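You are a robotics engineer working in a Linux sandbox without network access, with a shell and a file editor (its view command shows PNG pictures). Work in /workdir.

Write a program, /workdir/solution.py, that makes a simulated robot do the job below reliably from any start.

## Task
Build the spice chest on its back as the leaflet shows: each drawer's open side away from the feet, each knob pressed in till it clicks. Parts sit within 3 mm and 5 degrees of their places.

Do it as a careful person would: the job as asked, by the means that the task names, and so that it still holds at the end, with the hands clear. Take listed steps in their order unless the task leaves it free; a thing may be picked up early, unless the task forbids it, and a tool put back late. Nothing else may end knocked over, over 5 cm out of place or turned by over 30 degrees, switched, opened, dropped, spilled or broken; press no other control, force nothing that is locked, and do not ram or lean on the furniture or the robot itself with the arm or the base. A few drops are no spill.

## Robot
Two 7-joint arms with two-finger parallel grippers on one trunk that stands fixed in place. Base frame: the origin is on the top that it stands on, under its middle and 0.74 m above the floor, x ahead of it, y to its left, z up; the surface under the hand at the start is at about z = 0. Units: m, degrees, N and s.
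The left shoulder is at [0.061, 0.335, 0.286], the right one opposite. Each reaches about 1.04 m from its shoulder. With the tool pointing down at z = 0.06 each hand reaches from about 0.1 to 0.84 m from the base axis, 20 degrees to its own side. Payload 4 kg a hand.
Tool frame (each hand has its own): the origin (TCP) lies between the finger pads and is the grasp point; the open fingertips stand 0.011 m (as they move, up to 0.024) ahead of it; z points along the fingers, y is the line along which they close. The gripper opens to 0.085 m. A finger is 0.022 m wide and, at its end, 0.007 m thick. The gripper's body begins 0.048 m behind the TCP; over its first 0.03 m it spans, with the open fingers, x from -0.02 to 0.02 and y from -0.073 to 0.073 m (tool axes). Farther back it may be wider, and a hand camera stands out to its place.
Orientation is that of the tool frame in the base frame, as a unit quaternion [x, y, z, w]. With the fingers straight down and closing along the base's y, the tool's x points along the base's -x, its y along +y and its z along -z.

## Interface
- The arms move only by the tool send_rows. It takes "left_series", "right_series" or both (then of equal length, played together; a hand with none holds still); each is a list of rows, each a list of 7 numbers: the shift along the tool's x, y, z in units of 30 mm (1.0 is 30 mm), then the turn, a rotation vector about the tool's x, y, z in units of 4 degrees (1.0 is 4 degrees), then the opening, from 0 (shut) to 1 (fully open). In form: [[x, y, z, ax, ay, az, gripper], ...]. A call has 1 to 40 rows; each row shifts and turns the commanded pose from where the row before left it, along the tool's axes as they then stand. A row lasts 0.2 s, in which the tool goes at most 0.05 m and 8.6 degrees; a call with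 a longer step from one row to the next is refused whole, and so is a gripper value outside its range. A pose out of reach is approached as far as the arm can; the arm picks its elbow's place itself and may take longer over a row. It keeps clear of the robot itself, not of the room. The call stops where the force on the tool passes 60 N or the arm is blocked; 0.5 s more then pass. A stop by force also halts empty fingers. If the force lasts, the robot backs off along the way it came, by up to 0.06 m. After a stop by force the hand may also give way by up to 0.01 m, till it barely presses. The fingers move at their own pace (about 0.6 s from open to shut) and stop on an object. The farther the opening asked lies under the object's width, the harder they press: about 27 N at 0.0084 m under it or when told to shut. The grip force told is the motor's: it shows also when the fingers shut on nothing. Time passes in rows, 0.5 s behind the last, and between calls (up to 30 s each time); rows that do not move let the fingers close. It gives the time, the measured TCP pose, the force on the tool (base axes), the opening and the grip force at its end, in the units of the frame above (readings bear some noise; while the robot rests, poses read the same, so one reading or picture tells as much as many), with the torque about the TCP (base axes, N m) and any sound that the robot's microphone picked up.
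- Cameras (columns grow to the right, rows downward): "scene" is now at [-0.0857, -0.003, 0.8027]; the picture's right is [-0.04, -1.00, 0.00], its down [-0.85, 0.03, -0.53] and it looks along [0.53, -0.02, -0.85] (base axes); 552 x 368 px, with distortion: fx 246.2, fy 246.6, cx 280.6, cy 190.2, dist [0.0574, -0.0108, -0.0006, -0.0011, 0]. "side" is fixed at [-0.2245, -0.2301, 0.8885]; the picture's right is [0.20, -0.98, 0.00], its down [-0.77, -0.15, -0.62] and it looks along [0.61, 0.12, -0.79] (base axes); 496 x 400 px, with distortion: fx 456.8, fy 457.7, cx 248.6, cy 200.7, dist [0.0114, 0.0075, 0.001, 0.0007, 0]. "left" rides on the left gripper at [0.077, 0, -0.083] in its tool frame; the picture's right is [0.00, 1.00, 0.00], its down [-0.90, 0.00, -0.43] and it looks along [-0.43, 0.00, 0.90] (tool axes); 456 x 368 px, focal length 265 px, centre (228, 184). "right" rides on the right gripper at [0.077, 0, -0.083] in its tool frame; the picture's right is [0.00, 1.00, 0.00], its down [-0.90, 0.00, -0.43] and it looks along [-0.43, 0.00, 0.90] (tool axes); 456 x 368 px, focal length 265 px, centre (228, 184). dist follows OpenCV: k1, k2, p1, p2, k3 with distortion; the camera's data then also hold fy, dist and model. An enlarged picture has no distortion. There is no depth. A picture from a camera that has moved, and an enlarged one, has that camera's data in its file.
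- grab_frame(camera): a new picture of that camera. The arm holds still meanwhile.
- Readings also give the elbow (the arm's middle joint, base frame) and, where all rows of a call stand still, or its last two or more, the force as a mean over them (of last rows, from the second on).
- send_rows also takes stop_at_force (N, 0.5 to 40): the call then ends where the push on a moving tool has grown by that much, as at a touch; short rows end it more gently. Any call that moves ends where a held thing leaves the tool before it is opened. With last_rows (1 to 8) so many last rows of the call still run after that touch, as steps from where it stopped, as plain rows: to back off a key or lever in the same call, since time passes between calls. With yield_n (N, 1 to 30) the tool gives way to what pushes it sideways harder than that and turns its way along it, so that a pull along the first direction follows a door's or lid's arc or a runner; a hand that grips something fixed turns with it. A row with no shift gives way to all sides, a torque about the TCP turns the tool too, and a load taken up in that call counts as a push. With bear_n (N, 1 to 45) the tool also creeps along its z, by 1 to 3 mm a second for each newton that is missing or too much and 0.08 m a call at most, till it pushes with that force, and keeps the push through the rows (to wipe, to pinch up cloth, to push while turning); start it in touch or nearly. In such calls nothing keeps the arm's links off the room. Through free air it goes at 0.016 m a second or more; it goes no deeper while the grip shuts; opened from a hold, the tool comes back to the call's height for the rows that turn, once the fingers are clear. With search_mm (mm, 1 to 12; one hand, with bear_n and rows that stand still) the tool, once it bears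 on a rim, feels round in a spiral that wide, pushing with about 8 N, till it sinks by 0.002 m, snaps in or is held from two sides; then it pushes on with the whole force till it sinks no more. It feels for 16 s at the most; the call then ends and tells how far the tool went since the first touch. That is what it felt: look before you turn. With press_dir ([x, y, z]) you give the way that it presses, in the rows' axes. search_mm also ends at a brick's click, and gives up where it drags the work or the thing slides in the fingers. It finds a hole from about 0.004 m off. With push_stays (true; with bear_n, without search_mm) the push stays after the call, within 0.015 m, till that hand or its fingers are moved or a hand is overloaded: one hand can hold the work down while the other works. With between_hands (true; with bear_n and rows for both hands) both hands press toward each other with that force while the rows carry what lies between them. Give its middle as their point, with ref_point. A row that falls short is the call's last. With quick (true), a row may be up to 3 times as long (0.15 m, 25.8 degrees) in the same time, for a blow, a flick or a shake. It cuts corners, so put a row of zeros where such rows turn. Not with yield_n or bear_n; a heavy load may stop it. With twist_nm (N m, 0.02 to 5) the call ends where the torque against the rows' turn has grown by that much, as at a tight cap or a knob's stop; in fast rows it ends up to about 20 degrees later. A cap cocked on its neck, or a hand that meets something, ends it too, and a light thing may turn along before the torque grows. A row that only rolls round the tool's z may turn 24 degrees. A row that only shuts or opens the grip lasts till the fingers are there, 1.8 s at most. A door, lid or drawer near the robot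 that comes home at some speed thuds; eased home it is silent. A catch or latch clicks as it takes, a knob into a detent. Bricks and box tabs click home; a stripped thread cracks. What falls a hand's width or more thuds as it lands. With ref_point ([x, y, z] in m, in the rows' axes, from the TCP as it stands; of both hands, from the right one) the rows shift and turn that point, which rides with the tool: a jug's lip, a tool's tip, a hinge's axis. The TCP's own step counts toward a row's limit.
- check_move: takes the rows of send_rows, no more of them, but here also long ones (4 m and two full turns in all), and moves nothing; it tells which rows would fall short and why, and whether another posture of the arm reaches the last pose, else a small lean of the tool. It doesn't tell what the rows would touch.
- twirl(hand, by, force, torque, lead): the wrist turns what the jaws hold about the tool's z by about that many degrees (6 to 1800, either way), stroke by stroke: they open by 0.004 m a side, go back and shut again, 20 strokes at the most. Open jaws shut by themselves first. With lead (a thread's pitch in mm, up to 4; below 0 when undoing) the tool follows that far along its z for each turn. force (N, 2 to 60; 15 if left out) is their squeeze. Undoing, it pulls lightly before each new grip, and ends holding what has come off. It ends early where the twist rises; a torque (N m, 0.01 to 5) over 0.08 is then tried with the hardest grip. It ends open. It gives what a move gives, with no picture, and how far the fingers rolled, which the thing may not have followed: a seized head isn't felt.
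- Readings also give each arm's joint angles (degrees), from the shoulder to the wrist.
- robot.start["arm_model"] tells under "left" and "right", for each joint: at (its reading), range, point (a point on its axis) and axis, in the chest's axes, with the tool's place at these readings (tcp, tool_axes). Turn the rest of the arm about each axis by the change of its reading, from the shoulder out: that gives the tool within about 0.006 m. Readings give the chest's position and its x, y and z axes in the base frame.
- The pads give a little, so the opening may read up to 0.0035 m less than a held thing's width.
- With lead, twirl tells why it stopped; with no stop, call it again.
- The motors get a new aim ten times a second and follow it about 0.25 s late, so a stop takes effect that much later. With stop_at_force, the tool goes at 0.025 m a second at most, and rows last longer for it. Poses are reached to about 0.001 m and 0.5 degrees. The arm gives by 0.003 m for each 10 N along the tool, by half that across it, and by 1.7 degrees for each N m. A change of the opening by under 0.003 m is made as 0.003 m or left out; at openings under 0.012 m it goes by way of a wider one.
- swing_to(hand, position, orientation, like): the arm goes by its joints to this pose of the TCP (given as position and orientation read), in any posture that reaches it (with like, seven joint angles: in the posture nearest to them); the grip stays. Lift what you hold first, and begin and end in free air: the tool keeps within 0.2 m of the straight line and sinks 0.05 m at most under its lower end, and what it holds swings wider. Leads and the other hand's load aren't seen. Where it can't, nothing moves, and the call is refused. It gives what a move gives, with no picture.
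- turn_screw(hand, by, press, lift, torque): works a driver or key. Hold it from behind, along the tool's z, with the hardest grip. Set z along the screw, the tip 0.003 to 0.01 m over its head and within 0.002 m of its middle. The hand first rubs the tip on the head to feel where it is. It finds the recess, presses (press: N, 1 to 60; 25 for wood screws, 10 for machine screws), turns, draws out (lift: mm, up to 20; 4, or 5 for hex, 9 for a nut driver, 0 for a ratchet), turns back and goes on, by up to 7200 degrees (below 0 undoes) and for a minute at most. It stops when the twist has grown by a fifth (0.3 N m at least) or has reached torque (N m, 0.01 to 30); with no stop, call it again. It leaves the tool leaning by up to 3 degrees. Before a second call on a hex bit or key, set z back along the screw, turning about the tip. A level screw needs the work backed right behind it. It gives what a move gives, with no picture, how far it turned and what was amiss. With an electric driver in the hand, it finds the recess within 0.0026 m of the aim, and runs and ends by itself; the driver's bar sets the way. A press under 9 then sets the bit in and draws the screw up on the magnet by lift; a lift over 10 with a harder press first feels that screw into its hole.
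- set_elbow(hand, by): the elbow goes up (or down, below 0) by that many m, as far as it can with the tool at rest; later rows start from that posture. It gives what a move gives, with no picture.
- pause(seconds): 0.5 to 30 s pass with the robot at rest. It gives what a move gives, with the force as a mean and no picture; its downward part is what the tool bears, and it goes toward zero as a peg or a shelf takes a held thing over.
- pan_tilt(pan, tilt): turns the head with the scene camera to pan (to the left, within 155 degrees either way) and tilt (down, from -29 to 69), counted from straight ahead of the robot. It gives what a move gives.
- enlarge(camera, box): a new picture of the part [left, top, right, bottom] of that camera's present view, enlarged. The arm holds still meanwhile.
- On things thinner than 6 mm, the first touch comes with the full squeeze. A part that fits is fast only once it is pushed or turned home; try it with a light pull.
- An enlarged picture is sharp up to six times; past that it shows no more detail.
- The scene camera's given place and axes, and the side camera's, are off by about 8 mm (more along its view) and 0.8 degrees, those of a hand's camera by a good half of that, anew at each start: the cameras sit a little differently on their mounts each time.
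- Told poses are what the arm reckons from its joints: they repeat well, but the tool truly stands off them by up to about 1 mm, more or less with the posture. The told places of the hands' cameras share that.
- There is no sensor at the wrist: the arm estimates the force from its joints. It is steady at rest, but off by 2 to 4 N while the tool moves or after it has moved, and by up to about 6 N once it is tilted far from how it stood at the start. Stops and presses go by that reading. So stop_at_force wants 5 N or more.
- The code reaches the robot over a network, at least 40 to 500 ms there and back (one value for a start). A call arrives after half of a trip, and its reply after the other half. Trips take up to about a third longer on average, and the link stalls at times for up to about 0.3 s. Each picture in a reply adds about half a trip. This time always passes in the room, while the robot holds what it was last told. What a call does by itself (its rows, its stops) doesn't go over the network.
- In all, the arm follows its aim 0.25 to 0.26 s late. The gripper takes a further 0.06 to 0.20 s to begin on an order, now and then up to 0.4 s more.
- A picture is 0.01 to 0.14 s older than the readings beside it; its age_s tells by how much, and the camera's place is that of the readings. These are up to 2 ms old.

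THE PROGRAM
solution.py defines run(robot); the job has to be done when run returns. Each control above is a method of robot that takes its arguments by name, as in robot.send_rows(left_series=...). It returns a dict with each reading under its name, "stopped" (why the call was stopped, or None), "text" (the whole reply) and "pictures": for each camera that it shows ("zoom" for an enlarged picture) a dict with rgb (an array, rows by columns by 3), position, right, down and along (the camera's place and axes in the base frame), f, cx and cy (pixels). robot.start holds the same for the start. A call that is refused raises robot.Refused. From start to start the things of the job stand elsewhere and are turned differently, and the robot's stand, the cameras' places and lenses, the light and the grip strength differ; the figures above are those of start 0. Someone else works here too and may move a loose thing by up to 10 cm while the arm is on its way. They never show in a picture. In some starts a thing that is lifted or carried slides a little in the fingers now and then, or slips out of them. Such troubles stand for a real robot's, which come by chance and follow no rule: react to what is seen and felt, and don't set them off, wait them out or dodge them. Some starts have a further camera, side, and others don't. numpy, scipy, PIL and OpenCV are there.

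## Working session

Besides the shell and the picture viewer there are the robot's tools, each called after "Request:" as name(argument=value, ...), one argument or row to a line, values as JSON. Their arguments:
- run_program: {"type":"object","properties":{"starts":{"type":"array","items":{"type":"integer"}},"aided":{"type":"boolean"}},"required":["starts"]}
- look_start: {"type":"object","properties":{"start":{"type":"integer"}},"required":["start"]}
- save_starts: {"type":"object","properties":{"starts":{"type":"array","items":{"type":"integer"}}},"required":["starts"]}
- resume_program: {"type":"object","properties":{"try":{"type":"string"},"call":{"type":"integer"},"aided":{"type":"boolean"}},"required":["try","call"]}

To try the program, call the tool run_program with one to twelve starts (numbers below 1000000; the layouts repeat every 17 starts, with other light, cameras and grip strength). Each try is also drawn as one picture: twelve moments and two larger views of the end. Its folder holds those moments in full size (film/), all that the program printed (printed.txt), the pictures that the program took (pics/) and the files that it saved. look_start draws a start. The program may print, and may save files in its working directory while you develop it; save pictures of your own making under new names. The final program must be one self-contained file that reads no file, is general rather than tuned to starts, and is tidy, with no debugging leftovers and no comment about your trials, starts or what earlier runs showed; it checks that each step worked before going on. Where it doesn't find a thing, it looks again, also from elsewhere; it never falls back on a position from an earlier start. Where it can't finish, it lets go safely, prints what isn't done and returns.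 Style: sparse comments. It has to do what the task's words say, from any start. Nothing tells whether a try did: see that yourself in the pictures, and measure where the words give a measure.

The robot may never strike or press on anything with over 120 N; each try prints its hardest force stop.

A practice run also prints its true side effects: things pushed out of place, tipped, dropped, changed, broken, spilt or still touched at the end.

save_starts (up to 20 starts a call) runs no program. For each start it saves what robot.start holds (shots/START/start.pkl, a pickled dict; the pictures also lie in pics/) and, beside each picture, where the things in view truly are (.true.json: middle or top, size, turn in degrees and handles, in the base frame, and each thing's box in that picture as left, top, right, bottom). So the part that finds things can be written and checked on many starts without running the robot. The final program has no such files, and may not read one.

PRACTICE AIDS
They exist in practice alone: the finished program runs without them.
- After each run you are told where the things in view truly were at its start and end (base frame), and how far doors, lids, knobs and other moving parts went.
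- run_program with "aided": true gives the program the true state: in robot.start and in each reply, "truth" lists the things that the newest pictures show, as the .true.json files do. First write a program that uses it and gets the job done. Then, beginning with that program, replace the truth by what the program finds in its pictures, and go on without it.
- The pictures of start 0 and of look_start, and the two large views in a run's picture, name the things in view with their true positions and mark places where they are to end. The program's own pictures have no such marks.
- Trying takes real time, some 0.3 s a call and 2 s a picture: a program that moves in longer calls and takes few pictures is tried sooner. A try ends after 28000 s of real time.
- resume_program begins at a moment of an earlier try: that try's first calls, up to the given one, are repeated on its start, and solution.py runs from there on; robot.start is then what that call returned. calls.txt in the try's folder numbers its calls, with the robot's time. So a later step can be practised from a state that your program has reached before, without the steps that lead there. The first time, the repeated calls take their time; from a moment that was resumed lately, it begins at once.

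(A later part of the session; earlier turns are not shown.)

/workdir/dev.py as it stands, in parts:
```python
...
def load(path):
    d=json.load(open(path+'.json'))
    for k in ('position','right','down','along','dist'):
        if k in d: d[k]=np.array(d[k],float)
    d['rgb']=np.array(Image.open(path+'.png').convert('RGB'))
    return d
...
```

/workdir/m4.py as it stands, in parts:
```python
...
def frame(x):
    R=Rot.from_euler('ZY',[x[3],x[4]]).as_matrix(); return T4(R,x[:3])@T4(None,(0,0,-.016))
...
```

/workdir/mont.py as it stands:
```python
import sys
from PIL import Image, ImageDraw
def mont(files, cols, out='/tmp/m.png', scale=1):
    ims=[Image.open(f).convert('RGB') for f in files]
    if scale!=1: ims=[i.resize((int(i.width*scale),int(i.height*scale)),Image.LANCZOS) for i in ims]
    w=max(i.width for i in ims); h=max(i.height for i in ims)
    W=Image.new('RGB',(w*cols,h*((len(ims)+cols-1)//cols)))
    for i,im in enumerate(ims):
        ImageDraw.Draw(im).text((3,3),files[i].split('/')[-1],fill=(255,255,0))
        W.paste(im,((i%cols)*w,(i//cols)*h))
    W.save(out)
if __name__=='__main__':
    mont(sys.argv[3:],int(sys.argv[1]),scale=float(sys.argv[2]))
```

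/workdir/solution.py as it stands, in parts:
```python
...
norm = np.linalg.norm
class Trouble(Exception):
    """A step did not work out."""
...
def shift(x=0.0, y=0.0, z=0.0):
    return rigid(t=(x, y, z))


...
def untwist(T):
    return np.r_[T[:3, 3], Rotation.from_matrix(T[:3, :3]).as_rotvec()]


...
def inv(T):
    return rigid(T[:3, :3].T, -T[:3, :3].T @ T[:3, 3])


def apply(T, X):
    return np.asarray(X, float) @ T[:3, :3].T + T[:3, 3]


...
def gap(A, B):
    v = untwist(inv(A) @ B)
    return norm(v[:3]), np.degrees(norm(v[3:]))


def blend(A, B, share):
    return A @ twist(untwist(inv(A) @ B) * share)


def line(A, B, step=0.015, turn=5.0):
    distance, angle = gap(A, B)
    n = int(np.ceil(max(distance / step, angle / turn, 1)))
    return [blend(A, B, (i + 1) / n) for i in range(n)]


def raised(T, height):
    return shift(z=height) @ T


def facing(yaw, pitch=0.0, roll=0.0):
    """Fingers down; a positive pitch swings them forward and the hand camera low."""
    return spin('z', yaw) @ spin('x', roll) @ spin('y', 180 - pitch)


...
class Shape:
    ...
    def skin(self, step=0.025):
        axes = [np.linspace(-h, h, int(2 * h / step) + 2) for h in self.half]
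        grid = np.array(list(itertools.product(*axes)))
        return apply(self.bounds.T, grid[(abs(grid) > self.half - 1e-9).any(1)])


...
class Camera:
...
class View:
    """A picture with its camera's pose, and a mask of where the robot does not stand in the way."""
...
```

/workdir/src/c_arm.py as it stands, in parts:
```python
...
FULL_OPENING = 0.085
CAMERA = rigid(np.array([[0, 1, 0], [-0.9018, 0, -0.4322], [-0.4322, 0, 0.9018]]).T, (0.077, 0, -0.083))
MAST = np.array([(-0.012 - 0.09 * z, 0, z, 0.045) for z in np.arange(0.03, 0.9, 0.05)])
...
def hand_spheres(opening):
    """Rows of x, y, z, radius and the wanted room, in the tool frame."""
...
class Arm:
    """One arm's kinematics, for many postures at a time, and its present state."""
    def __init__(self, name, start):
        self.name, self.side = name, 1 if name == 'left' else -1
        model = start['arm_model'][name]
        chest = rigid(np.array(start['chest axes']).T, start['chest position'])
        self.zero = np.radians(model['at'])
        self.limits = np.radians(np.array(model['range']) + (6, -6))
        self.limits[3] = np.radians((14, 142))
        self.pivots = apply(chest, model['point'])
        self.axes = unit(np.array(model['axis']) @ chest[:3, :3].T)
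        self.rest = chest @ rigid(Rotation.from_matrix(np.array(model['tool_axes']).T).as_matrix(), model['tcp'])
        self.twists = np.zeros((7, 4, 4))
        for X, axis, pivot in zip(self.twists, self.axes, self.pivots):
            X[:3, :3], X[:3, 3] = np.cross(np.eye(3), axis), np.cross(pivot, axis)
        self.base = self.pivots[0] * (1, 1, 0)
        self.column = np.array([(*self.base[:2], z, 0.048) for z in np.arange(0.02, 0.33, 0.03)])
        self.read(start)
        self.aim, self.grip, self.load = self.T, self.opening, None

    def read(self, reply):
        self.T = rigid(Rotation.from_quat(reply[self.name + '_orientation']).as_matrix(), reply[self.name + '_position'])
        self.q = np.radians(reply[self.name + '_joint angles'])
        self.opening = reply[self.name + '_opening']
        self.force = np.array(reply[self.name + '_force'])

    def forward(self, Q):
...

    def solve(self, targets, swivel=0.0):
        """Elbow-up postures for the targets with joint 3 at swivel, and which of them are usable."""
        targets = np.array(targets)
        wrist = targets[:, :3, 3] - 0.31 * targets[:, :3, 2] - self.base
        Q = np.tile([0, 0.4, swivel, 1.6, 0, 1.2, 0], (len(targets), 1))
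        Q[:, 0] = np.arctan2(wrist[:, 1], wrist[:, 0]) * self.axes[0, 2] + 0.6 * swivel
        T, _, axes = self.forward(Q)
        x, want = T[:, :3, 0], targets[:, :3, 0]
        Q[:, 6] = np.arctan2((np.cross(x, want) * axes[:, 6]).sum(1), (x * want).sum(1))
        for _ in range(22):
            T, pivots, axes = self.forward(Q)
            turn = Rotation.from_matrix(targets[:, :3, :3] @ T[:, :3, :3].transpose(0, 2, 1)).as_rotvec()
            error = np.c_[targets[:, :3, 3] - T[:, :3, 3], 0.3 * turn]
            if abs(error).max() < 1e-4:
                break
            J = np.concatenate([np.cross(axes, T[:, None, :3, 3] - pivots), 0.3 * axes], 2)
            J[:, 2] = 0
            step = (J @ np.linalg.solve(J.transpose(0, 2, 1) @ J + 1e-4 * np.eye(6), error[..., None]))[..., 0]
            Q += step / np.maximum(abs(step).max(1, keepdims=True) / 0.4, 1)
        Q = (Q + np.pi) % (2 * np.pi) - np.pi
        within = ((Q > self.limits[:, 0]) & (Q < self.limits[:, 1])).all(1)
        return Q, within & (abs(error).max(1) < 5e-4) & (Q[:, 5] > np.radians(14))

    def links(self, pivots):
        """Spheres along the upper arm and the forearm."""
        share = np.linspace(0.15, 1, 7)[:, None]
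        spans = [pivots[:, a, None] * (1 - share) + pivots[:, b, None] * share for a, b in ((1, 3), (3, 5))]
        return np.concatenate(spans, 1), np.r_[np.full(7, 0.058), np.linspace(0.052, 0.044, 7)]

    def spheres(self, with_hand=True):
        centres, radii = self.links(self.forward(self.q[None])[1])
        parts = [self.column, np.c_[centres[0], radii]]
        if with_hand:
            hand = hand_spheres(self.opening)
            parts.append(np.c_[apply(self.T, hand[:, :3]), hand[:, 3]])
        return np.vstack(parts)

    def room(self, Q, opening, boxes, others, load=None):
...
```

```bash
cd /workdir && cat t_scene.py dev.py build.sh probe_lib.py; head -80 /tmp/summ.txt
```

```text
from core import *
import pickle,json,time
from PIL import Image
for s in range(17):
    st=pickle.load(open(f'shots/{s}/start.pkl','rb')); p=dict(st['pictures']['scene'])
    K=np.array([[p['f'],0,p['cx']-.5],[0,p['fy'],p['cy']-.5],[0,0,1]]); K2=K.copy(); K2[1,1]=p['f']
    p['rgb']=cv2.undistort(p['rgb'],K,p['dist'],None,K2)
    arms=[Arm(n,st) for n in ('left','right')]
    v=View(p,Camera('scene'),np.vstack([a.spheres() for a in arms]+[MAST])); v.learn_tint()
    t=time.time(); T,q=find_carcass([v]); tr=json.load(open(f'shots/{s}/pics/000_scene.true.json'))['things'][0]
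    t1=time.time(); E,qe=find_easel([v])
    print(s,v.camera.tints[0].round(2),((T[:3,3]-tr['centre'])[:2]*1000).round(0),round(heading(T[:3,0])-tr['yaw'],1),round(q,2),'easel',E[:3,3].round(3),round(heading(E[:3,0])),round(qe,2),round(t1-t,1),round(time.time()-t1,1))
    im=(p['rgb']*(.6+.4*v.open[...,None])).astype(np.uint8)
    for sh,TT in ((CARCASS,T),(EASEL,E)):
        for u in v.project(apply(TT,sh.points)): cv2.circle(im,tuple(u.round().astype(int)),1,(0,0,255),-1)
    Image.fromarray(im).save(f'/tmp/s{s}.png')
import json, numpy as np, cv2
from PIL import Image
def load(path):
    d=json.load(open(path+'.json'))
    for k in ('position','right','down','along','dist'):
        if k in d: d[k]=np.array(d[k],float)
    d['rgb']=np.array(Image.open(path+'.png').convert('RGB'))
    return d
def proj(p,X):
    R=np.array([p['right'],p['down'],p['along']]); c=(X-p['position'])@R.T
    return np.stack([c[...,0]/c[...,2]*p['f']+p['cx'],c[...,1]/c[...,2]*p['f']+p['cy']],-1)
def rect(p,c,yaw,z,half,res,grid=0.01,off=-0.5):
    n=int(2*half/res); u=(np.arange(n)+.5)*res-half
    U,V=np.meshgrid(u,-u); a=np.radians(yaw)
    X=np.stack([c[0]+U*np.cos(a)-V*np.sin(a),c[1]+U*np.sin(a)+V*np.cos(a),U*0+z],-1)
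    uv=(proj(p,X)+off).astype(np.float32)
    im=cv2.remap(p['rgb'],uv[...,0],uv[...,1],cv2.INTER_CUBIC)
    if grid:
        for g in np.arange(-int(half/grid),int(half/grid)+1)*grid:
            for h in np.arange(-int(half/grid),int(half/grid)+1)*grid:
                i,j=int(round((g+half)/res)),int(round((h+half)/res))
                if 0<=i<n and 0<=j<n: cv2.circle(im,(i,j),1,(0,0,255) if abs(g)>1e-6 and abs(h)>1e-6 else (255,255,0),-1)
    return im
#!/bin/bash
# usage: build.sh [tail file]
cd /workdir; cat src/[a-h]_*.py > core.py; cat core.py $1 > solution.py
import numpy as np, json
from scipy.spatial.transform import Rotation as Rot
from PIL import Image

def pose(r, h):
    return np.array(r[h+'_position']), Rot.from_quat(r[h+'_orientation'])

def rows_to(p0, R0, p1, R1, g, step=0.04, ang=8):
    rv = (R0.inv()*R1).as_rotvec()
    n = int(max(1, np.ceil(np.linalg.norm(p1-p0)/step), np.ceil(np.degrees(np.linalg.norm(rv))/ang)))
    out = []
    for i in range(n):
        R = R0*Rot.from_rotvec(rv*i/n)
        out.append(list(R.inv().apply((p1-p0)/n)/0.03)+list(np.degrees(rv)/n/4)+[g])
    return [[float(x) for x in r] for r in out]

def down(yaw, pitch=0):
    return Rot.from_euler('z', yaw, degrees=True)*Rot.from_euler('y', -pitch, degrees=True)*Rot.from_quat([0,1,0,0])
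CAM = np.array([0.077, 0, -0.083]); ALONG = np.array([-0.4311, 0, 0.9023])
class P:
    def __init__(s, robot):
        s.robot = robot; s.r = robot.start
    def go(s, h, p, R, g=1, **k):
        p0, R0 = pose(s.r, h)
        s.r = s.robot.send_rows(**{h+'_series': rows_to(p0, R0, np.array(p, float), R, g)+[[0,0,0,0,0,0,g]]*2}, **k)
        print(h, s.r[h+'_position'], s.r[h+'_joint angles'], s.r['stopped'])
    def look(s, h, target, dist, yaw, pitch, g=1):
        R = down(yaw, pitch)
        p = np.array(target) - R.apply(ALONG)*dist - R.apply(CAM)
        s.go(h, p, R, g)
    def snap(s, h, name, box=None):
        res = s.robot.grab_frame(camera=h) if box is None else s.robot.enlarge(camera=h, box=box)
        pic = res['pictures'][h if box is None else 'zoom']
        Image.fromarray(pic['rgb']).save(name+'.png')
        d = {k: np.asarray(v).tolist() for k, v in pic.items() if k != 'rgb'}
        d.update({k: v for k, v in res.items() if k.startswith(('left', 'right', 'truth'))})
        json.dump(d, open(name+'.json', 'w'))
        return res
--- 0 [0.5355, 0.0926, 0.2787] [0.3839, -0.2545, 0.3698] [-2.3, 58.0] ['scene', 'right', 'left', 'side'] [-0.0857 -0.003   0.8027] [0.0002, -0.0001, 0.2859]
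   spice chest ca [0.444, 0.035, 0.047] [0.208, 0.203, 0.094] 84.0 0
   single groove  [0.176, 0.049, 0.046] [0.173, 0.008, 0.08] 5.0 0
   double groove  [0.172, 0.091, 0.046] [0.173, 0.008, 0.08] 5.0 0
   wide divider [0.135, 0.003, 0.046] [0.048, 0.008, 0.08] 5.0 0
   narrow divider [0.225, 0.012, 0.046] [0.04, 0.008, 0.08] 5.0 0
   long drawer bo [0.807, 0.195, 0.04] [0.165, 0.051, 0.08] -110.0 0
   deep drawer bo [0.681, -0.026, 0.04] [0.078, 0.043, 0.08] 61.0 0
   deep drawer bo [0.819, -0.051, 0.04] [0.078, 0.043, 0.08] 167.0 0
   shallow drawer [0.641, 0.07, 0.04] [0.078, 0.035, 0.08] -178.0 0
   shallow drawer [0.655, -0.161, 0.04] [0.078, 0.035, 0.08] -10.0 0
   turned walnut  [0.327, -0.124, 0.008]  -148.0 78
   turned walnut  [0.136, -0.179, 0.008]  -98.0 78
   turned walnut  [0.404, -0.197, 0.008]  -27.0 78
   turned walnut  [0.286, -0.066, 0.008]  -134.0 77
   turned walnut  [0.222, 0.157, 0.008]  -122.0 78
   turned walnut  [0.096, -0.159, 0.008]  -6.0 78
--- 1 [0.4492, 0.098, 0.2845] [0.4206, -0.1856, 0.3498] [-1.8, 56.7] ['scene', 'right', 'left', 'side'] [-0.0839 -0.0024  0.8046] [0.0001, -0.0001, 0.2858]
   spice chest ca [0.47, -0.004, 0.047] [0.208, 0.203, 0.094] 0.0 0
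   single groove  [0.182, 0.079, 0.046] [0.173, 0.008, 0.08] -15.0 0
   double groove  [0.193, 0.12, 0.046] [0.173, 0.008, 0.08] -15.0 0
   wide divider [0.128, 0.05, 0.046] [0.048, 0.008, 0.08] -15.0 0
   narrow divider [0.215, 0.027, 0.046] [0.04, 0.008, 0.08] -15.0 0
   long drawer bo [0.696, -0.022, 0.04] [0.165, 0.051, 0.08] -59.0 0
   deep drawer bo [0.851, -0.115, 0.04] [0.078, 0.043, 0.08] 149.0 0
   deep drawer bo [0.726, -0.234, 0.04] [0.078, 0.043, 0.08] -102.0 0
   shallow drawer [0.431, -0.217, 0.04] [0.078, 0.035, 0.08] -96.0 0
   shallow drawer [0.884, 0.048, 0.04] [0.078, 0.035, 0.08] -76.0 0
   turned walnut  [0.335, 0.092, 0.008]  -139.0 78
   turned walnut  [0.362, -0.19, 0.008]  -152.0 78
   turned walnut  [0.108, -0.088, 0.008]  -152.0 78
   turned walnut  [0.305, -0.065, 0.009]  157.0 85
   turned walnut  [0.32, -0.153, 0.008]  38.0 78
   turned walnut  [0.273, -0.216, 0.008]  -130.0 78
--- 2 [0.4066, 0.422, 0.2932] [0.3759, 0.0051, 0.3252] [22.6, 59.6] ['scene', 'right', 'left', 'side'] [-0.0931  0.0278  0.8008] [-0.0002, -0.0001, 0.2857]
   spice chest ca [0.207, 0.16, 0.047] [0.208, 0.203, 0.094] 7.0 0
   single groove  [0.435, 0.497, 0.046] [0.173, 0.008, 0.08] -82.0 0
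   double groove  [0.477, 0.502, 0.046] [0.173, 0.008, 0.08] -82.0 0
   wide divider [0.387, 0.536, 0.046] [0.048, 0.008, 0.08] -82.0 0
   narrow divider [0.399, 0.447, 0.046] [0.04, 0.008, 0.08] -82.0 0
   long drawer bo [0.175, -0.058, 0.04] [0.165, 0.051, 0.08] -104.0 0
   deep drawer bo [0.41, 0.113, 0.04] [0.078, 0.043, 0.08] 93.0 0
   deep drawer bo [0.288, -0.04, 0.04] [0.078, 0.043, 0.08] -69.0 0
   shallow drawer [0.438, -0.05, 0.04] [0.078, 0.035, 0.08] 11.0 0
   shallow drawer [0.375, -0.21, 0.04] [0.078, 0.035, 0.08] -78.0 0
   turned walnut  [0.157, 0.543, 0.008]  94.0 78
   turned walnut  [0.239, 0.361, 0.008]  -5.0 78
   turned walnut  [0.385, 0.303, 0.008]  -56.0 78
   turned walnut  [0.105, 0.511, 0.008]  74.0 78
   turned walnut  [0.122, 0.423, 0.008]  -37.0 78
   turned walnut  [0.377, 0.357, 0.008]  131.0 78
--- 3 [0.4233, 0.6223, 0.2762] [0.3717, 0.0582, 0.3344] [21.6, 63.2] ['scene', 'right', 'left', 'side'] [-0.0972  0.0249  0.7964] [0.0, -0.0, 0.2857]
   spice chest ca [0.274, 0.23, 0.047] [0.208, 0.203, 0.094] -81.0 0
   single groove  [0.399, 0.493, 0.046] [0.173, 0.008, 0.08] -88.0 0
   double groove  [0.441, 0.495, 0.046] [0.173, 0.008, 0.08] -88.0 0
   wide divider [0.355, 0.537, 0.046] [0.048, 0.008, 0.08] -88.0 0
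   narrow divider [0.359, 0.447, 0.046] [0.04, 0.008, 0.08] -88.0 0
   long drawer bo [0.17, -0.063, 0.04] [0.165, 0.051, 0.08] 67.0 0
   deep drawer bo [0.47, 0.196, 0.04] [0.078, 0.043, 0.08] -33.0 0
   deep drawer bo [0.288, -0.186, 0.04] [0.078, 0.043, 0.08] 142.0 0
   shallow drawer [0.366, -0.01, 0.04] [0.078, 0.035, 0.08] -45.0 0
   shallow drawer [0.473, -0.078, 0.04] [0.078, 0.035, 0.08] 26.0 0
   turned walnut  [0.133, 0.541, 0.008]  136.0 78
   turned walnut  [0.184, 0.597, 0.008]  -83.0 78
   turned walnut  [0.205, 0.392, 0.008]  132.0 78
   turned walnut  [0.306, 0.627, 0.008]  25.0 78
   turned walnut  [0.457, 0.368, 0.008]  -27.0 78
   turned walnut  [0.126, 0.238, 0.008]  -109.0 78
--- 4 [0.3912, 0.4904, 0.3662] [0.3712, 0.0612, 0.293] [20.8, 63.9] ['scene', 'right', 'left', 'side'] [-0.0977  0.0237  0.7956] [0.0, 0.0001, 0.2858]
   spice chest ca [0.296, 0.23, 0.047] [0.208, 0.203, 0.094] -90.0 0
   single groove  [0.321, 0.496, 0.046] [0.173, 0.008, 0.08] -92.0 0
   double groove  [0.363, 0.494, 0.046] [0.173, 0.008, 0.08] -92.0 0
   wide divider [0.281, 0.542, 0.046] [0.048, 0.008, 0.08] -92.0 0
   narrow divider [0.277, 0.453, 0.046] [0.04, 0.008, 0.08] -92.0 0
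   long drawer bo [0.135, 0.012, 0.04] [0.165, 0.051, 0.08] -72.0 0
   deep drawer bo [0.296, 0.003, 0.04] [0.078, 0.043, 0.08] -23.0 0
   deep drawer bo [0.51, 0.034, 0.04] [0.078, 0.043, 0.08] 14.0 0
   shallow drawer [0.444, 0.18, 0.04] [0.078, 0.035, 0.08] -111.0 0
   shallow drawer [0.522, -0.121, 0.04] [0.078, 0.035, 0.08] 31.0 0
   turned walnut  [0.187, 0.632, 0.008]  -50.0 78
```

```bash
cd /workdir && sed -i 's/+\[MAST\]))/+[MAST[:9]]))/' t_scene.py && ./build.sh /dev/null && python3 t_scene.py && python3 mont.py 4 0.9 /tmp/s{0,1,2,3,4,5,6,7,8,9,10,11}.png
```

```text
0 [-0.08 -0.01] [  6. -13.] -0.2 0.95 easel [ 0.404 -0.072  0.   ] 86 0.61 0.3 1.0
1 [-0.08 -0.03] [ 13. -11.] -0.4 0.89 easel [ 0.397  0.027 -0.   ] -175 0.73 0.3 0.9
2 [-0.06 -0.03] [-10. -15.] 0.0 0.99 easel [ 0.533  0.232 -0.003] 1 0.92 0.3 0.9
3 [-0.01  0.05] [  3. -12.] -1.0 0.99 easel [ 0.421  0.18  -0.   ] -172 0.6 0.3 1.0
4 [-0.04  0.01] [-0. 17.] 0.1 0.95 easel [ 0.466  0.236 -0.   ] -175 0.86 0.3 0.7
5 [-0.02  0.01] [6. 3.] 0.9 0.98 easel [ 0.546  0.277 -0.002] 0 0.92 0.3 0.7
6 [-0.08  0.02] [ 7. -2.] -0.5 0.99 easel [0.482 0.03  0.004] -2 0.84 0.3 0.8
7 [-0.1  -0.02] [ -1. -10.] 0.8 0.98 easel [ 0.475 -0.074  0.   ] 179 0.83 0.3 0.8
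8 [-0.02  0.08] [ 6. -0.] 0.1 0.96 easel [0.959 0.02  0.005] 1 0.84 0.3 0.9
9 [-0.04  0.01] [-0.  2.] 0.3 0.97 easel [ 0.409 -0.451  0.   ] 91 0.96 0.4 0.8
10 [-0.02  0.02] [-15.   3.] 1.0 0.99 easel [0.475 0.246 0.012] -5 0.93 0.3 0.7
11 [-0.09 -0.01] [  7. -15.] -0.6 0.94 easel [0.382 0.039 0.   ] -178 0.78 0.4 0.8
12 [-0.03  0.02] [-3. -4.] -0.1 1.0 easel [0.483 0.24  0.002] 0 0.84 0.4 1.0
13 [-0.08 -0.  ] [13.  4.] 1.0 0.98 easel [ 0.427  0.222 -0.   ] -179 0.91 0.3 0.9
14 [-0.03 -0.04] [-19.  -7.] 0.1 0.98 easel [ 0.532  0.23  -0.002] 1 0.92 0.4 0.8
15 [-0.11 -0.02] [-12.  -3.] 0.1 0.98 easel [0.53  0.222 0.004] 1 0.85 0.3 0.7
16 [-0.1  -0.08] [-13.  -6.] 0.0 0.96 easel [ 0.412  0.251 -0.   ] 180 0.89 0.3 0.9
```

View /tmp/m.png

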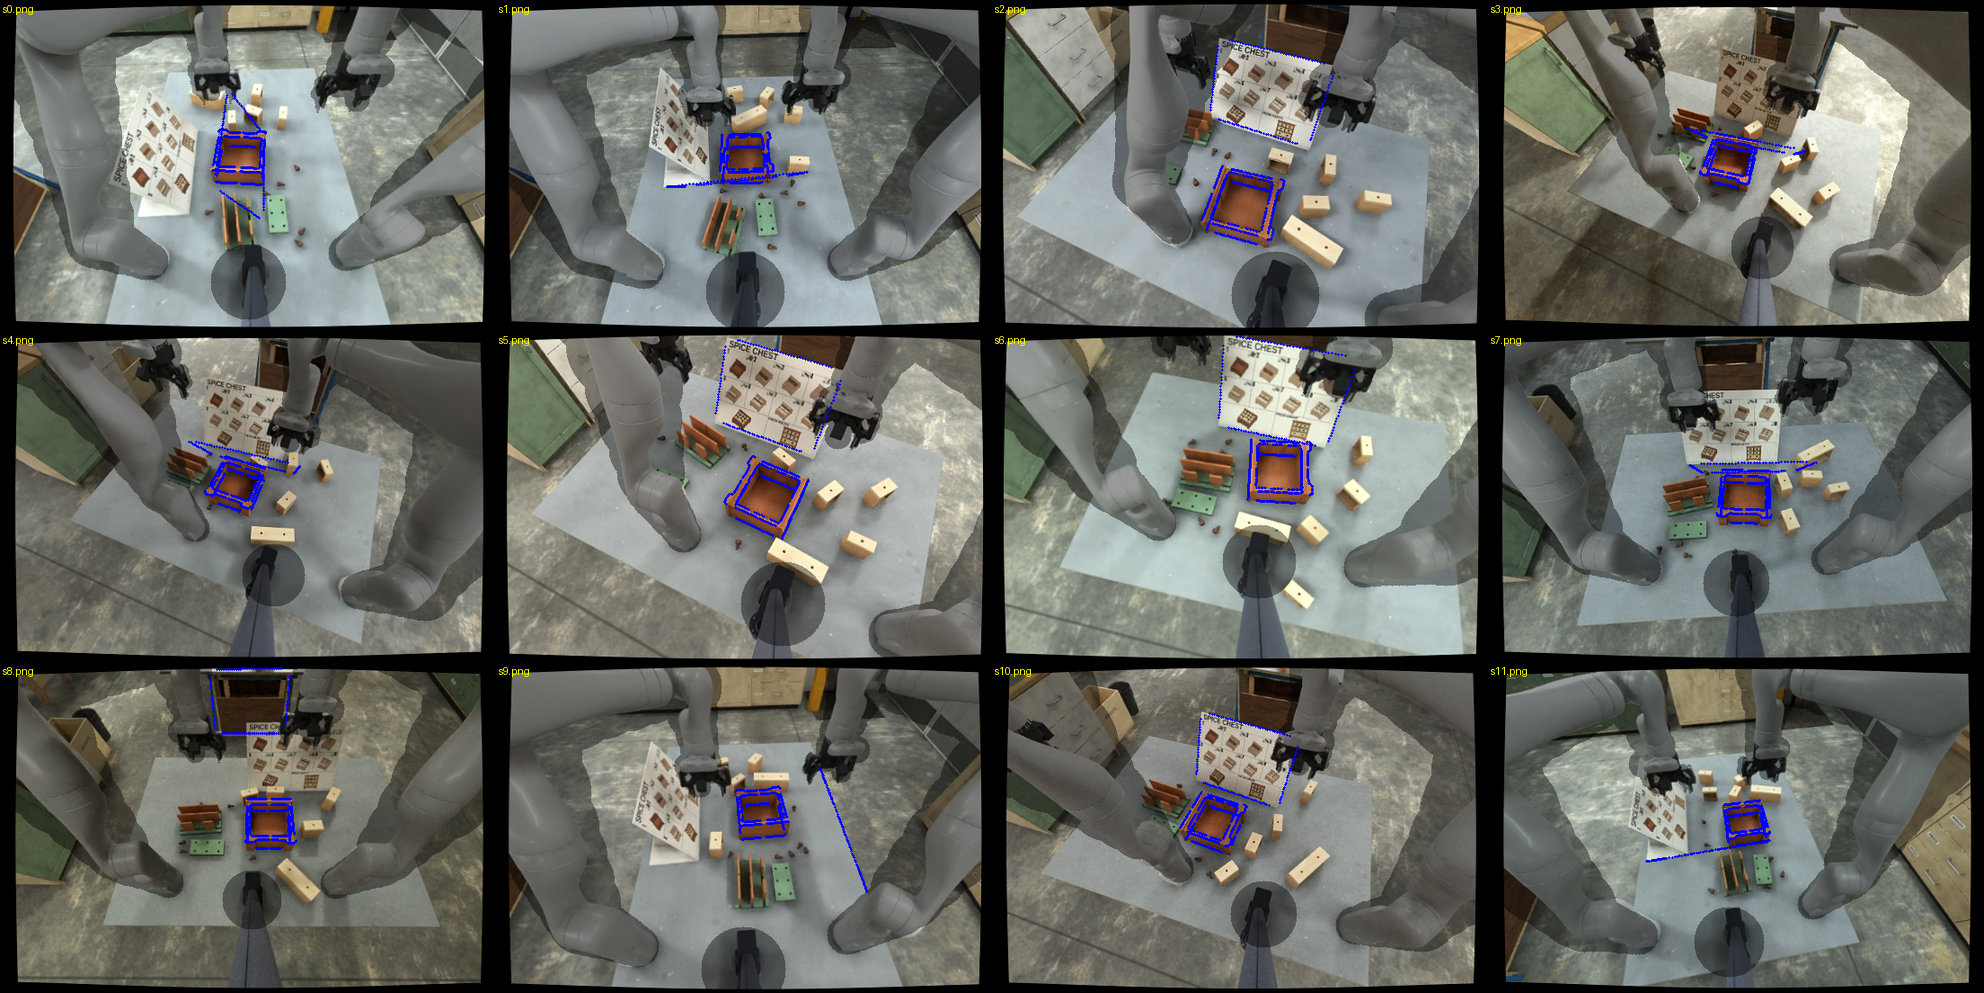

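```bash
cd /workdir && df -h . | tail -1 && ls runs runs/006_start7 runs/006_start7/pics | head -60 && head -20 runs/006_start7/calls.txt && python3 -c "
import pickle
st=pickle.load(open('shots/0/start.pkl','rb'))
print(st['arm_model']['left']['range'], st['arm_model']['right']['range'], [k for k in st])
"; cat shots/0/pics/000_scene.true.json | head -c 1200
```

```text
/dev/vda        252G  1.5G   80G   2% /
runs:
002_start7
003_start7
004_start7
005_start7
006_start7

runs/006_start7:
calls.txt
film
film.png
pics
printed.txt
solution.py

runs/006_start7/pics:
000_left.json
000_left.png
000_right.json
000_right.png
000_scene.json
000_scene.png
000_side.json
000_side.png
1 1.7 s send_rows
2 2.7 s send_rows
3 3.7 s send_rows
4 4.7 s send_rows
5 5.8 s send_rows
6 6.8 s send_rows
7 7.8 s send_rows
8 8.8 s send_rows
9 9.8 s send_rows
10 10.8 s send_rows
11 11.8 s send_rows
12 12.8 s send_rows
13 13.8 s send_rows
14 14.9 s send_rows
15 15.9 s send_rows
16 16.9 s send_rows
17 17.9 s send_rows
18 18.9 s send_rows
19 19.9 s send_rows
20 20.9 s send_rows
[[-175.0, 175.0], [-126.0, 126.0], [-175.0, 175.0], [2.0, 145.0], [-175.0, 175.0], [-117.0, 117.0], [-175.0, 175.0]] [[-175.0, 175.0], [-126.0, 126.0], [-175.0, 175.0], [2.0, 145.0], [-175.0, 175.0], [-117.0, 117.0], [-175.0, 175.0]] ['stopped', 'text', 'clock', 'left_position', 'left_orientation', 'left_force', 'left_torque', 'left_opening', 'left_finger_force', 'left_joint angles', 'left_elbow', 'right_position', 'right_orientation', 'right_force', 'right_torque', 'right_opening', 'right_finger_force', 'right_joint angles', 'right_elbow', 'chest position', 'chest axes', 'head pan, tilt', 'pictures', 'arm_model']
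{"time_s": 0.0, "things": [{"name": "spice chest carcass", "centre": [0.444, 0.035, 0.047], "size": [0.208, 0.203, 0.094], "yaw": 84.0, "tilt": 0, "foot_top_z": [0.0, 0.094], "box": [233, 144, 296, 205]}, {"name": "single groove shelf", "centre": [0.176, 0.049, 0.046], "size": [0.173, 0.008, 0.08], "yaw": 5.0, "tilt": 0, "foot_top_z": [0.006, 0.086], "box": [260, 214, 269, 275]}, {"name": "double groove shelf", "centre": [0.172, 0.091, 0.046], "size": [0.173, 0.008, 0.08], "yaw": 5.0, "tilt": 0, "foot_top_z": [0.006, 0.086], "box": [246, 216, 256, 278]}, {"name": "wide divider", "centre": [0.135, 0.003, 0.046], "size": [0.048, 0.008, 0.08], "yaw": 5.0, "tilt": 0, "foot_top_z": [0.006, 0.086], "box": [277, 245, 282, 268]}, {"name": "narrow divider", "centre": [0.225, 0.012, 0.046], "size": [0.04, 0.008, 0.08], "yaw": 5.0, "tilt": 0, "foot_top_z": [0.006, 0.086], "box": [273, 218, 278, 239]}, {"name": "long drawer box", "centre": [0.807, 0.195, 0.04], "size": [0.165, 0.051, 0.08], "yaw": -110.0, "tilt": 0, "foot_top_z": [0.0, 0.08], "box": [209, 94, 251, 124]}, {"name": "deep drawer box", "centre": [0.681, -0.026, 0.04], "size": [0.078, 0.043, 0.08], "yaw": 61.0, "tilt": 0, "foot_top
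```

```bash
cd /workdir && python3 - <<'E'
import re
s=open('src/c_arm.py').read()
old=s[s.index("    def solve(self"):s.index("        for _ in range(22):")]
new='''    def solve(self, targets, swivel=0.0, seed=None):
        """Elbow-up postures for the targets with joint 3 at swivel (or near seed), and which are usable."""
        targets = np.array(targets)
        wrist = targets[:, :3, 3] - 0.31 * targets[:, :3, 2] - self.base
        Q = np.tile([0, 0.4, 0, 1.6, 0, 1.2, 0] if seed is None else seed, (len(targets), 1))
        if seed is None:
            Q[:, 2] = swivel
            Q[:, 0] = np.arctan2(wrist[:, 1], wrist[:, 0]) * self.axes[0, 2] + 0.6 * Q[:, 2]
            T, _, axes = self.forward(Q)
            x, want = T[:, :3, 0], targets[:, :3, 0]
            Q[:, 6] = np.arctan2((np.cross(x, want) * axes[:, 6]).sum(1), (x * want).sum(1))
'''
s=s.replace(old,new)
s=s.replace('''            J[:, 2] = 0
''','''            J[:, 2] *= seed is not None
''')
s=s.replace('''        Q = (Q + np.pi) % (2 * np.pi) - np.pi
        within = ((Q > self.limits[:, 0]) & (Q < self.limits[:, 1])).all(1)
        return Q, within & (abs(error).max(1) < 5e-4) & (Q[:, 5] > np.radians(14))
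''','''        reached = abs(error).max(1) < 5e-4
        if seed is not None:
            return Q, reached
        Q = (Q + np.pi) % (2 * np.pi) - np.pi
        return Q, reached & ((Q > self.limits[:, 0]) & (Q < self.limits[:, 1])).all(1) & (Q[:, 5] > np.radians(14))
''')
s=s.replace('''    def spheres(self, with_hand=True):
        centres, radii = self.links(self.forward(self.q[None])[1])
        parts = [self.column, np.c_[centres[0], radii]]
        if with_hand:
            hand = hand_spheres(self.opening)
            parts.append(np.c_[apply(self.T, hand[:, :3]), hand[:, 3]])
        return np.vstack(parts)
''','''    def spheres(self, q, with_hand=True):
        T, pivots, _ = self.forward(q[None])
        centres, radii = self.links(pivots)
        parts = [self.column, np.c_[centres[0], radii]]
        if with_hand:
            hand = hand_spheres(self.opening)
            parts.append(np.c_[apply(T[0], hand[:, :3]), hand[:, 3]])
        return np.vstack(parts)
''')
s=s.replace('''        self.aim, self.grip, self.load = self.T, self.opening, None
''','''        self.aim, self.grip = self.T, FULL_OPENING
        self.held, self.hold = None, None
        self.parking = self.solve([shift(0.1, 0.64 * self.side, 0.37) @ facing(80 * self.side)])[0][0]
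''')
s=s.replace("self.limits[3] = np.radians((14, 142))","self.limits[3], self.limits[6] = np.radians((14, 142)), np.radians((-163, 163))")
open('src/c_arm.py','w').write(s)
E
cat > src/e_rig.py <<'E'


# ---------------------------------------------------------------- moving and looking

SWIVELS = np.radians((0, 35, -35))
SIGHT = np.array([-np.sin(np.radians(17.6)), 0, np.cos(np.radians(17.6))])


def viewpoints(target, distances, leans, yaws=range(0, 360, 30)):
    """Tool poses whose camera sees the target along yaw, the sight line leaning from plumb by lean."""
    return [shift(*target) @ facing(yaw, lean - 17.6) @ shift(*-(CAMERA[:3, 3] + SIGHT * distance))
            for distance in distances for lean in leans for yaw in yaws]


def effort(q0, q1):
    return norm((q1 - q0) * (1, 1, 1, 1, 1, 1, 0.5))


class Rig:
    """The robot among the things that it knows of."""

    def __init__(self, robot):
        self.robot = robot
        self.arms = [Arm(name, robot.start) for name in ('left', 'right')]
        self.cameras = {name: Camera(name) for name in ('left', 'right', 'scene')}
        self.things = []
        self.busy = self.arms[0]

    def call(self, control, **arguments):
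        reply = getattr(self.robot, control)(**arguments)
        for arm in self.arms:
            arm.read(reply)
        return reply

    def other(self, arm):
        return self.arms[arm is self.arms[0]]

    def boxes(self, *left_out):
        left_out += tuple(arm.held for arm in self.arms)
        return [box for thing in self.things if thing not in left_out for box in thing.boxes()]

    def follow(self, arm, poses, rest=0, **options):
        """Sends the tool through the poses, and returns the reply."""
        poses = list(poses)
        poses += (poses[-1:] or [arm.aim]) * rest
        for first in range(0, len(poses), 40):
            rows = []
            for T in poses[first:first + 40]:
                step = untwist(inv(arm.aim) @ T)
                rows.append(np.r_[step[:3] / 0.03, np.degrees(step[3:]) / 4, arm.grip / FULL_OPENING].tolist())
                arm.aim = T
            reply = self.call('send_rows', **{arm.name + '_series': rows}, **options)
            distance, angle = gap(arm.aim, arm.T)
            astray = reply['stopped'] or distance > 0.0015 or angle > 0.8
            arm.aim = arm.T if astray else blend(arm.aim, arm.T, 0.35)
            if reply['stopped']:
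                break
        return reply

    def move(self, arm, T, exact=False):
        """A straight move through free air."""
        for _ in range(3):
            reply = self.follow(arm, line(arm.aim, T, 0.02), rest=1)
            distance, angle = gap(arm.T, T)
            if reply['stopped']:
                raise Trouble(f'the {arm.name} arm was stopped: {reply["stopped"]}')
            if distance < (0.0006 if exact else 0.003) and angle < (0.4 if exact else 1.5):
                return
        if distance > 0.003 or angle > 1.5:
            raise Trouble(f'the {arm.name} arm fell short')

    def feel(self, arm, T, force=8.0, step=0.004):
        """A slow straight move that ends at a touch; returns the reply."""
        return self.follow(arm, line(arm.aim, T, step), stop_at_force=force)

    def open(self, arm, opening):
        arm.grip = float(np.clip(opening, 0, FULL_OPENING))
        return self.follow(arm, [], rest=2)

    def room(self, arm, Q, opening, left_out=(), load=None, parked=True):
        other = self.other(arm)
        return arm.room(Q, opening, self.boxes(*left_out), other.spheres(other.parking if parked else other.q), load)

    def postures(self, arm, options, opening, left_out=(), load=None):
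        """For each option, a list of poses: joint angles that pass through them with room, or None."""
        options = np.array(options)
        found = [None] * len(options)
        for swivel in SWIVELS:
            wanted = np.array([i for i, Q in enumerate(found) if Q is None])
            if len(wanted):
                Q, usable = arm.solve(options[wanted].reshape(-1, 4, 4), swivel)
                Q = Q.reshape(len(wanted), -1, 7)
                usable = usable.reshape(len(wanted), -1).all(1) & (abs(np.diff(Q, axis=1)) < 0.9).all((1, 2))
                if usable.any():
                    room = self.room(arm, Q[usable].reshape(-1, 7), opening, left_out, load)
                    usable[usable] = room.reshape(usable.sum(), -1).min(1) > 0
                for i, path in zip(wanted[usable], Q[usable]):
                    found[i] = path
        return found

    def route(self, arm, q, opening, parked):
        """The lowest way to the posture q: straight up, across by the joints, straight down."""
        goal = arm.forward(q[None])[0][0]
        load = None if arm.held is None else apply(arm.hold, arm.held.shape.skin())
        room = lambda Q: self.room(arm, Q, opening, load=load, parked=parked)
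        least = np.minimum(room(np.array([arm.q, q])), 0) - 0.001
        lower, upper = sorted((arm.T[2, 3], goal[2, 3]))
        heights = np.r_[lower, np.arange(lower + 0.03, upper, 0.04), np.arange(upper, max(upper, 0.45) + 0.06, 0.025)]
        for tuck in (0, 0.25, 0.5):
            for height in heights:
                ends = [[T] + line(T, raised(T, max(height - T[2, 3], 0))) for T in (arm.T, goal)]
                (up, up_ok), (down, down_ok) = (arm.solve(poses, seed=seed) for poses, seed in zip(ends, (arm.q, q)))
                share = np.linspace(0, 1, int(abs(down[-1] - up[-1]).max() / 0.03) + 2)[:, None]
                across = up[-1] * (1 - share) + down[-1] * share
                across += np.sin(np.pi * share) * tuck * np.array([0, -1, 0, 0.3, 0, 0.7, 0])
                if not (up_ok.all() and down_ok.all()):
                    continue
                if room(up).min() > least[0] and room(down).min() > least[1] and (
                        room(across) > np.where(share[:, 0] < 0.5, *least) * (height == lower)).all():
                    return ends[0][1:] + list(arm.forward(across)[0]), down[-1], ends[1][::-1]
        raise Trouble(f'no free way for the {arm.name} arm')

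    def sweep(self, arm, poses):
        rows, last = [], arm.aim
        for T, following in zip(poses, poses[1:] + [None]):
            if following is None or max(np.divide(gap(last, following), (0.03, 7))) > 1:
                rows += line(last, T, 0.04, 8)
                last = T
        reply = self.follow(arm, rows, rest=1)
        if reply['stopped']:
            raise Trouble(f'the {arm.name} arm was stopped: {reply["stopped"]}')

    def travel(self, arm, q, opening=None, alone=False):
        """Goes round all known things to the posture q; the other arm makes way first."""
        if not alone:
            self.park(self.other(arm))
            self.busy = arm
        if opening is not None:
            arm.grip = opening
        for _ in range(3):
            across, above, down = self.route(arm, q, arm.opening if opening is None else opening, False)
            self.sweep(arm, across)
            if abs(arm.q - above).max() > np.radians(18) and gap(arm.T, down[0])[0] < 0.01:
                self.straighten(arm, above, down[0])
            if gap(arm.T, down[0])[0] < 0.01:
                if len(down) > 2 or gap(arm.T, down[-1])[0] > 0.003:
                    self.sweep(arm, down)
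                if gap(arm.T, down[-1])[0] < 0.004:
                    return
        raise Trouble(f'the {arm.name} arm fell short')

    def straighten(self, arm, q, T):
        """Brings the elbow and the wrist back to the planned posture."""
        load = None if arm.held is None else apply(arm.hold, arm.held.shape.skin())
        if self.room(arm, np.linspace(arm.q, q, 9), arm.opening, load=load, parked=False).min() > -0.002:
            try:
                self.call('swing_to', hand=arm.name, position=T[:3, 3].tolist(), like=np.degrees(q).tolist(),
                          orientation=Rotation.from_matrix(T[:3, :3]).as_quat().tolist())
                arm.aim = arm.T
            except self.robot.Refused:
                pass

    def park(self, arm):
        if gap(arm.T, arm.forward(arm.parking[None])[0][0])[0] > 0.02:
            self.travel(arm, arm.parking, alone=True)

    def look(self, name, around=None, zoom=5.0):
        """A picture from a camera, enlarged round the given points if there are any."""
        arm = next((arm for arm in self.arms if arm.name == name), None)
        spheres = np.vstack([MAST[:12] * (1, 1, 1, 0.6)] + [each.spheres(each.q, each is not arm) for each in self.arms])
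        camera = self.cameras[name]
        if around is None and arm:
            picture = self.robot.grab_frame(camera=name)['pictures'][name]
        else:
            if arm:
                whole = arm.T @ CAMERA @ camera.mount, camera.f, camera.centre
            else:
                whole = camera.told @ camera.mount, camera.f, camera.centre
            picture = self.robot.enlarge(camera=name, box=camera.frame(whole[0], around, zoom))['pictures']['zoom']
        return View(picture, camera, spheres, arm and arm.opening)

    def visit(self, poses, arms=None, opening=FULL_OPENING, penalties=None):
        """Brings a hand to the handiest of the poses; returns its arm, or None if all are out of reach."""
        choices = []
        for arm in arms or self.arms:
            load = None if arm.held is None else apply(arm.hold, arm.held.shape.skin())
            for i, Q in enumerate(self.postures(arm, [[T] for T in poses], opening, load=load)):
                if Q is not None:
                    cost = effort(arm.q, Q[0]) + 2 * abs(Q[0, 2]) + (arm is not self.busy)
                    choices.append((cost + (0 if penalties is None else penalties[i]), arm, Q[0]))
        for _, arm, q in sorted(choices, key=lambda choice: choice[0])[:1]:
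            self.travel(arm, q, opening if arm.held is None else None)
            return arm
E
python3 - <<'E'
import json,glob
for f in sorted(glob.glob('/workdir/runs/00[2-5]*/*.json'))[:60]:
    d=json.load(open(f))
    if 'f' in d: print(f[14:],d['f'],d['cx'],d['cy'],d['right'],d['position'])
E
grep -n "enlarge\|box=" runs/00[2-5]*/solution.py | head -20
```

```text
003_start7/c.json 265.2 228.0 184.0 [0.0071, 1.0, 0.001] [0.3128, -0.032, 0.3705]
003_start7/c0.json 469.2 228.0 184.0 [0.007, 1.0, 0.0009] [0.3128, -0.032, 0.3706]
003_start7/d.json 265.2 228.0 184.0 [0.0005, 1.0, -0.0014] [0.221, -0.3001, 0.321]
003_start7/d0.json 469.2 228.0 184.0 [0.0005, 1.0, -0.0004] [0.2209, -0.3002, 0.3209]
003_start7/k.json 265.2 228.0 184.0 [0.0044, 1.0, -0.0001] [0.1883, 0.2, 0.2105]
003_start7/k0.json 469.2 228.0 184.0 [0.0045, 1.0, -0.0001] [0.1883, 0.2, 0.2105]
003_start7/l.json 265.2 228.0 184.0 [-0.0, 1.0, -0.001] [0.3024, -0.0002, 0.3589]
003_start7/l0.json 750.7 448.8 407.6 [0.0004, 1.0, -0.0015] [0.3022, -0.0, 0.359]
003_start7/l1.json 750.7 7.2 407.6 [0.0004, 1.0, -0.0016] [0.3022, -0.0, 0.359]
003_start7/l2.json 750.7 448.8 96.2 [0.0004, 1.0, -0.0015] [0.3023, -0.0001, 0.359]
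003_start7/l3.json 750.7 7.2 96.2 [0.0004, 1.0, -0.0015] [0.3022, -0.0001, 0.359]
003_start7/r.json 265.2 228.0 184.0 [-0.0021, 1.0, -0.0029] [0.3369, 0.1998, 0.336]
003_start7/r0.json 469.2 228.0 184.0 [-0.0022, 1.0, -0.0029] [0.3369, 0.1998, 0.336]
003_start7/r1.json 469.2 228.0 184.0 [-0.0019, 1.0, 0.0025] [0.1782, 0.1989, 0.2779]
004_start7/c0.json 384.5 228.0 204.3 [0.0012, 1.0, -0.0007] [0.3121, -0.0324, 0.3503]
004_start7/c1.json 384.5 228.0 204.3 [-0.0022, 1.0, -0.0005] [0.1939, -0.0337, 0.3435]
004_start7/c2.json 384.5 228.0 204.3 [-0.7041, 0.7101, 0.0032] [0.2611, -0.0869, 0.3597]
004_start7/c3.json 384.5 228.0 204.3 [-1.0, 0.001, -0.0038] [0.3143, -0.0345, 0.3503]
004_start7/c4.json 384.5 228.0 204.3 [-0.7076, -0.7066, 0.004] [0.3677, -0.0859, 0.3598]
004_start7/c5.json 384.5 228.0 204.3 [-0.0018, -1.0, -0.0062] [0.3164, -0.0336, 0.3507]
004_start7/c6.json 384.5 228.0 204.3 [0.0007, -1.0, -0.0007] [0.4357, -0.0322, 0.3416]
004_start7/c7.json 384.5 228.0 204.3 [-1.0, 0.0036, -0.0064] [0.3129, -0.0361, 0.4201]
004_start7/c8.json 384.5 228.0 204.3 [0.0017, 1.0, 0.004] [0.312, -0.033, 0.4208]
004_start7/c9.json 384.5 228.0 204.3 [0.7094, 0.7048, 0.0036] [0.2782, 0.003, 0.3657]
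004_start7/cz0.json 1192.7 533.8 471.8 [0.004, 1.0, 0.001] [0.3121, -0.0333, 0.3495]
004_start7/cz1.json 1192.7 -95.8 471.8 [0.0041, 1.0, 0.0009] [0.3121, -0.0333, 0.3495]
004_start7/cz2.json 1192.7 533.8 -112.8 [0.0041, 1.0, 0.0011] [0.3121, -0.0333, 0.3495]
004_start7/cz3.json 1192.7 -95.8 -112.8 [0.0041, 1.0, 0.0011] [0.3121, -0.0333, 0.3495]
004_start7/cz4.json 1192.7 578.8 179.5 [0.0041, 1.0, 0.0011] [0.3121, -0.0333, 0.3495]
004_start7/cz5.json 1192.7 -140.8 179.5 [0.0041, 1.0, 0.0011] [0.3121, -0.0333, 0.3495]
004_start7/cz6.json 1192.7 228.0 -157.8 [0.0041, 1.0, 0.001] [0.3121, -0.0333, 0.3495]
004_start7/d0.json 530.4 228.0 184.0 [-0.138, 0.9904, -0.0049] [0.2074, -0.4215, 0.2231]
004_start7/d1.json 795.6 228.0 184.0 [-0.1379, 0.9904, 0.005] [0.3204, -0.4053, 0.2603]
004_start7/d2.json 663.0 228.0 184.0 [0.4965, 0.8679, -0.005] [0.2541, -0.2369, 0.203]
004_start7/d3.json 477.3 228.0 184.0 [-0.0051, 1.0, 0.0035] [0.3665, -0.3591, 0.2642]
004_start7/f0.json 265.2 228.0 184.0 [0.0026, 1.0, -0.002] [0.2233, 0.2003, 0.3831]
004_start7/f1.json 1060.8 780.0 -160.0 [0.0024, 1.0, -0.002] [0.2233, 0.2002, 0.3831]
004_start7/f2.json 1060.8 -324.0 -160.0 [0.0024, 1.0, -0.0021] [0.2233, 0.2003, 0.3831]
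004_start7/f3.json 265.2 228.0 184.0 [-0.0068, 1.0, 0.0064] [0.2238, 0.1991, 0.3839]
004_start7/f4.json 1060.8 228.0 -160.0 [-0.0068, 1.0, 0.0064] [0.2238, 0.1991, 0.3839]
004_start7/g0.json 265.2 228.0 184.0 [-1.0, 0.0008, -0.0045] [0.329, -0.2488, 0.3655]
004_start7/g1.json 265.2 228.0 184.0 [-1.0, 0.0009, -0.0044] [0.3291, -0.2488, 0.3655]
004_start7/g2.json 265.2 228.0 184.0 [-1.0, 0.0008, -0.0044] [0.3291, -0.2488, 0.3655]
004_start7/g3.json 265.2 228.0 184.0 [-1.0, 0.0008, -0.0044] [0.3291, -0.2488, 0.3655]
004_start7/k0.json 1326.0 228.0 184.0 [0.0075, 1.0, -0.0016] [0.1479, 0.2289, 0.1682]
004_start7/k1.json 1326.0 228.0 184.0 [0.1379, 0.9904, -0.0146] [0.1236, 0.2353, 0.1648]
005_start7/c0.json 384.5 228.0 204.3 [0.0006, 1.0, -0.0028] [0.3111, -0.0325, 0.3498]
005_start7/c1.json 384.5 228.0 204.3 [-0.7041, 0.7101, 0.0022] [0.2288, -0.1183, 0.3425]
005_start7/c2.json 384.5 228.0 204.3 [-1.0, -0.0006, 0.0007] [0.3144, -0.035, 0.3498]
005_start7/c3.json 384.5 228.0 204.3 [-0.9603, -0.2782, 0.021] [0.3312, -0.0583, 0.3539]
005_start7/c4.json 384.5 228.0 204.3 [-0.9555, -0.2944, 0.0204] [0.3307, -0.0589, 0.353]
005_start7/e0.json 583.7 228.0 184.0 [-0.1931, 0.9811, -0.0038] [0.2176, -0.2244, 0.2343]
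005_start7/e1.json 583.7 228.0 184.0 [-0.1919, 0.9814, 0.0021] [0.3641, -0.1958, 0.2793]
005_start7/e2.json 583.7 228.0 184.0 [-0.9999, -0.0134, -0.002] [0.367, -0.3295, 0.2462]
005_start7/h0.json 265.2 228.0 184.0 [-0.9853, -0.1708, -0.0003] [0.3558, 0.1245, 0.3338]
005_start7/h1.json 344.7 228.0 184.0 [-1.0, 0.0011, -0.0015] [0.2995, -0.1498, 0.2611]
005_start7/h2.json 1589.5 228.0 184.0 [-1.0, -0.0014, -0.0011] [0.386, -0.1001, 0.2094]
005_start7/h3.json 1589.5 228.0 184.0 [-0.9923, 0.1237, 0.0013] [0.29, -0.1229, 0.2075]
005_start7/h4.json 265.2 228.0 184.0 [-0.996, 0.0885, 0.0006] [0.3834, -0.3912, 0.2337]
005_start7/h5.json 234.9 280.6 190.2 [0.0017, -1.0, 0.0] [-0.0762, 0.0002, 0.8139]
runs/002_start7/solution.py:36:        save(robot.enlarge(camera='scene', box=b), 'zoom', 'z%d' % i)
runs/003_start7/solution.py:31:    def snap(s, h, name, box=None):
runs/003_start7/solution.py:32:        res = s.robot.grab_frame(camera=h) if box is None else s.robot.enlarge(camera=h, box=box)
runs/004_start7/solution.py:31:    def snap(s, h, name, box=None):
runs/004_start7/solution.py:32:        res = s.robot.grab_frame(camera=h) if box is None else s.robot.enlarge(camera=h, box=box)
runs/005_start7/solution.py:31:    def snap(s, h, name, box=None):
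runs/005_start7/solution.py:32:        res = s.robot.grab_frame(camera=h) if box is None else s.robot.enlarge(camera=h, box=box)
```

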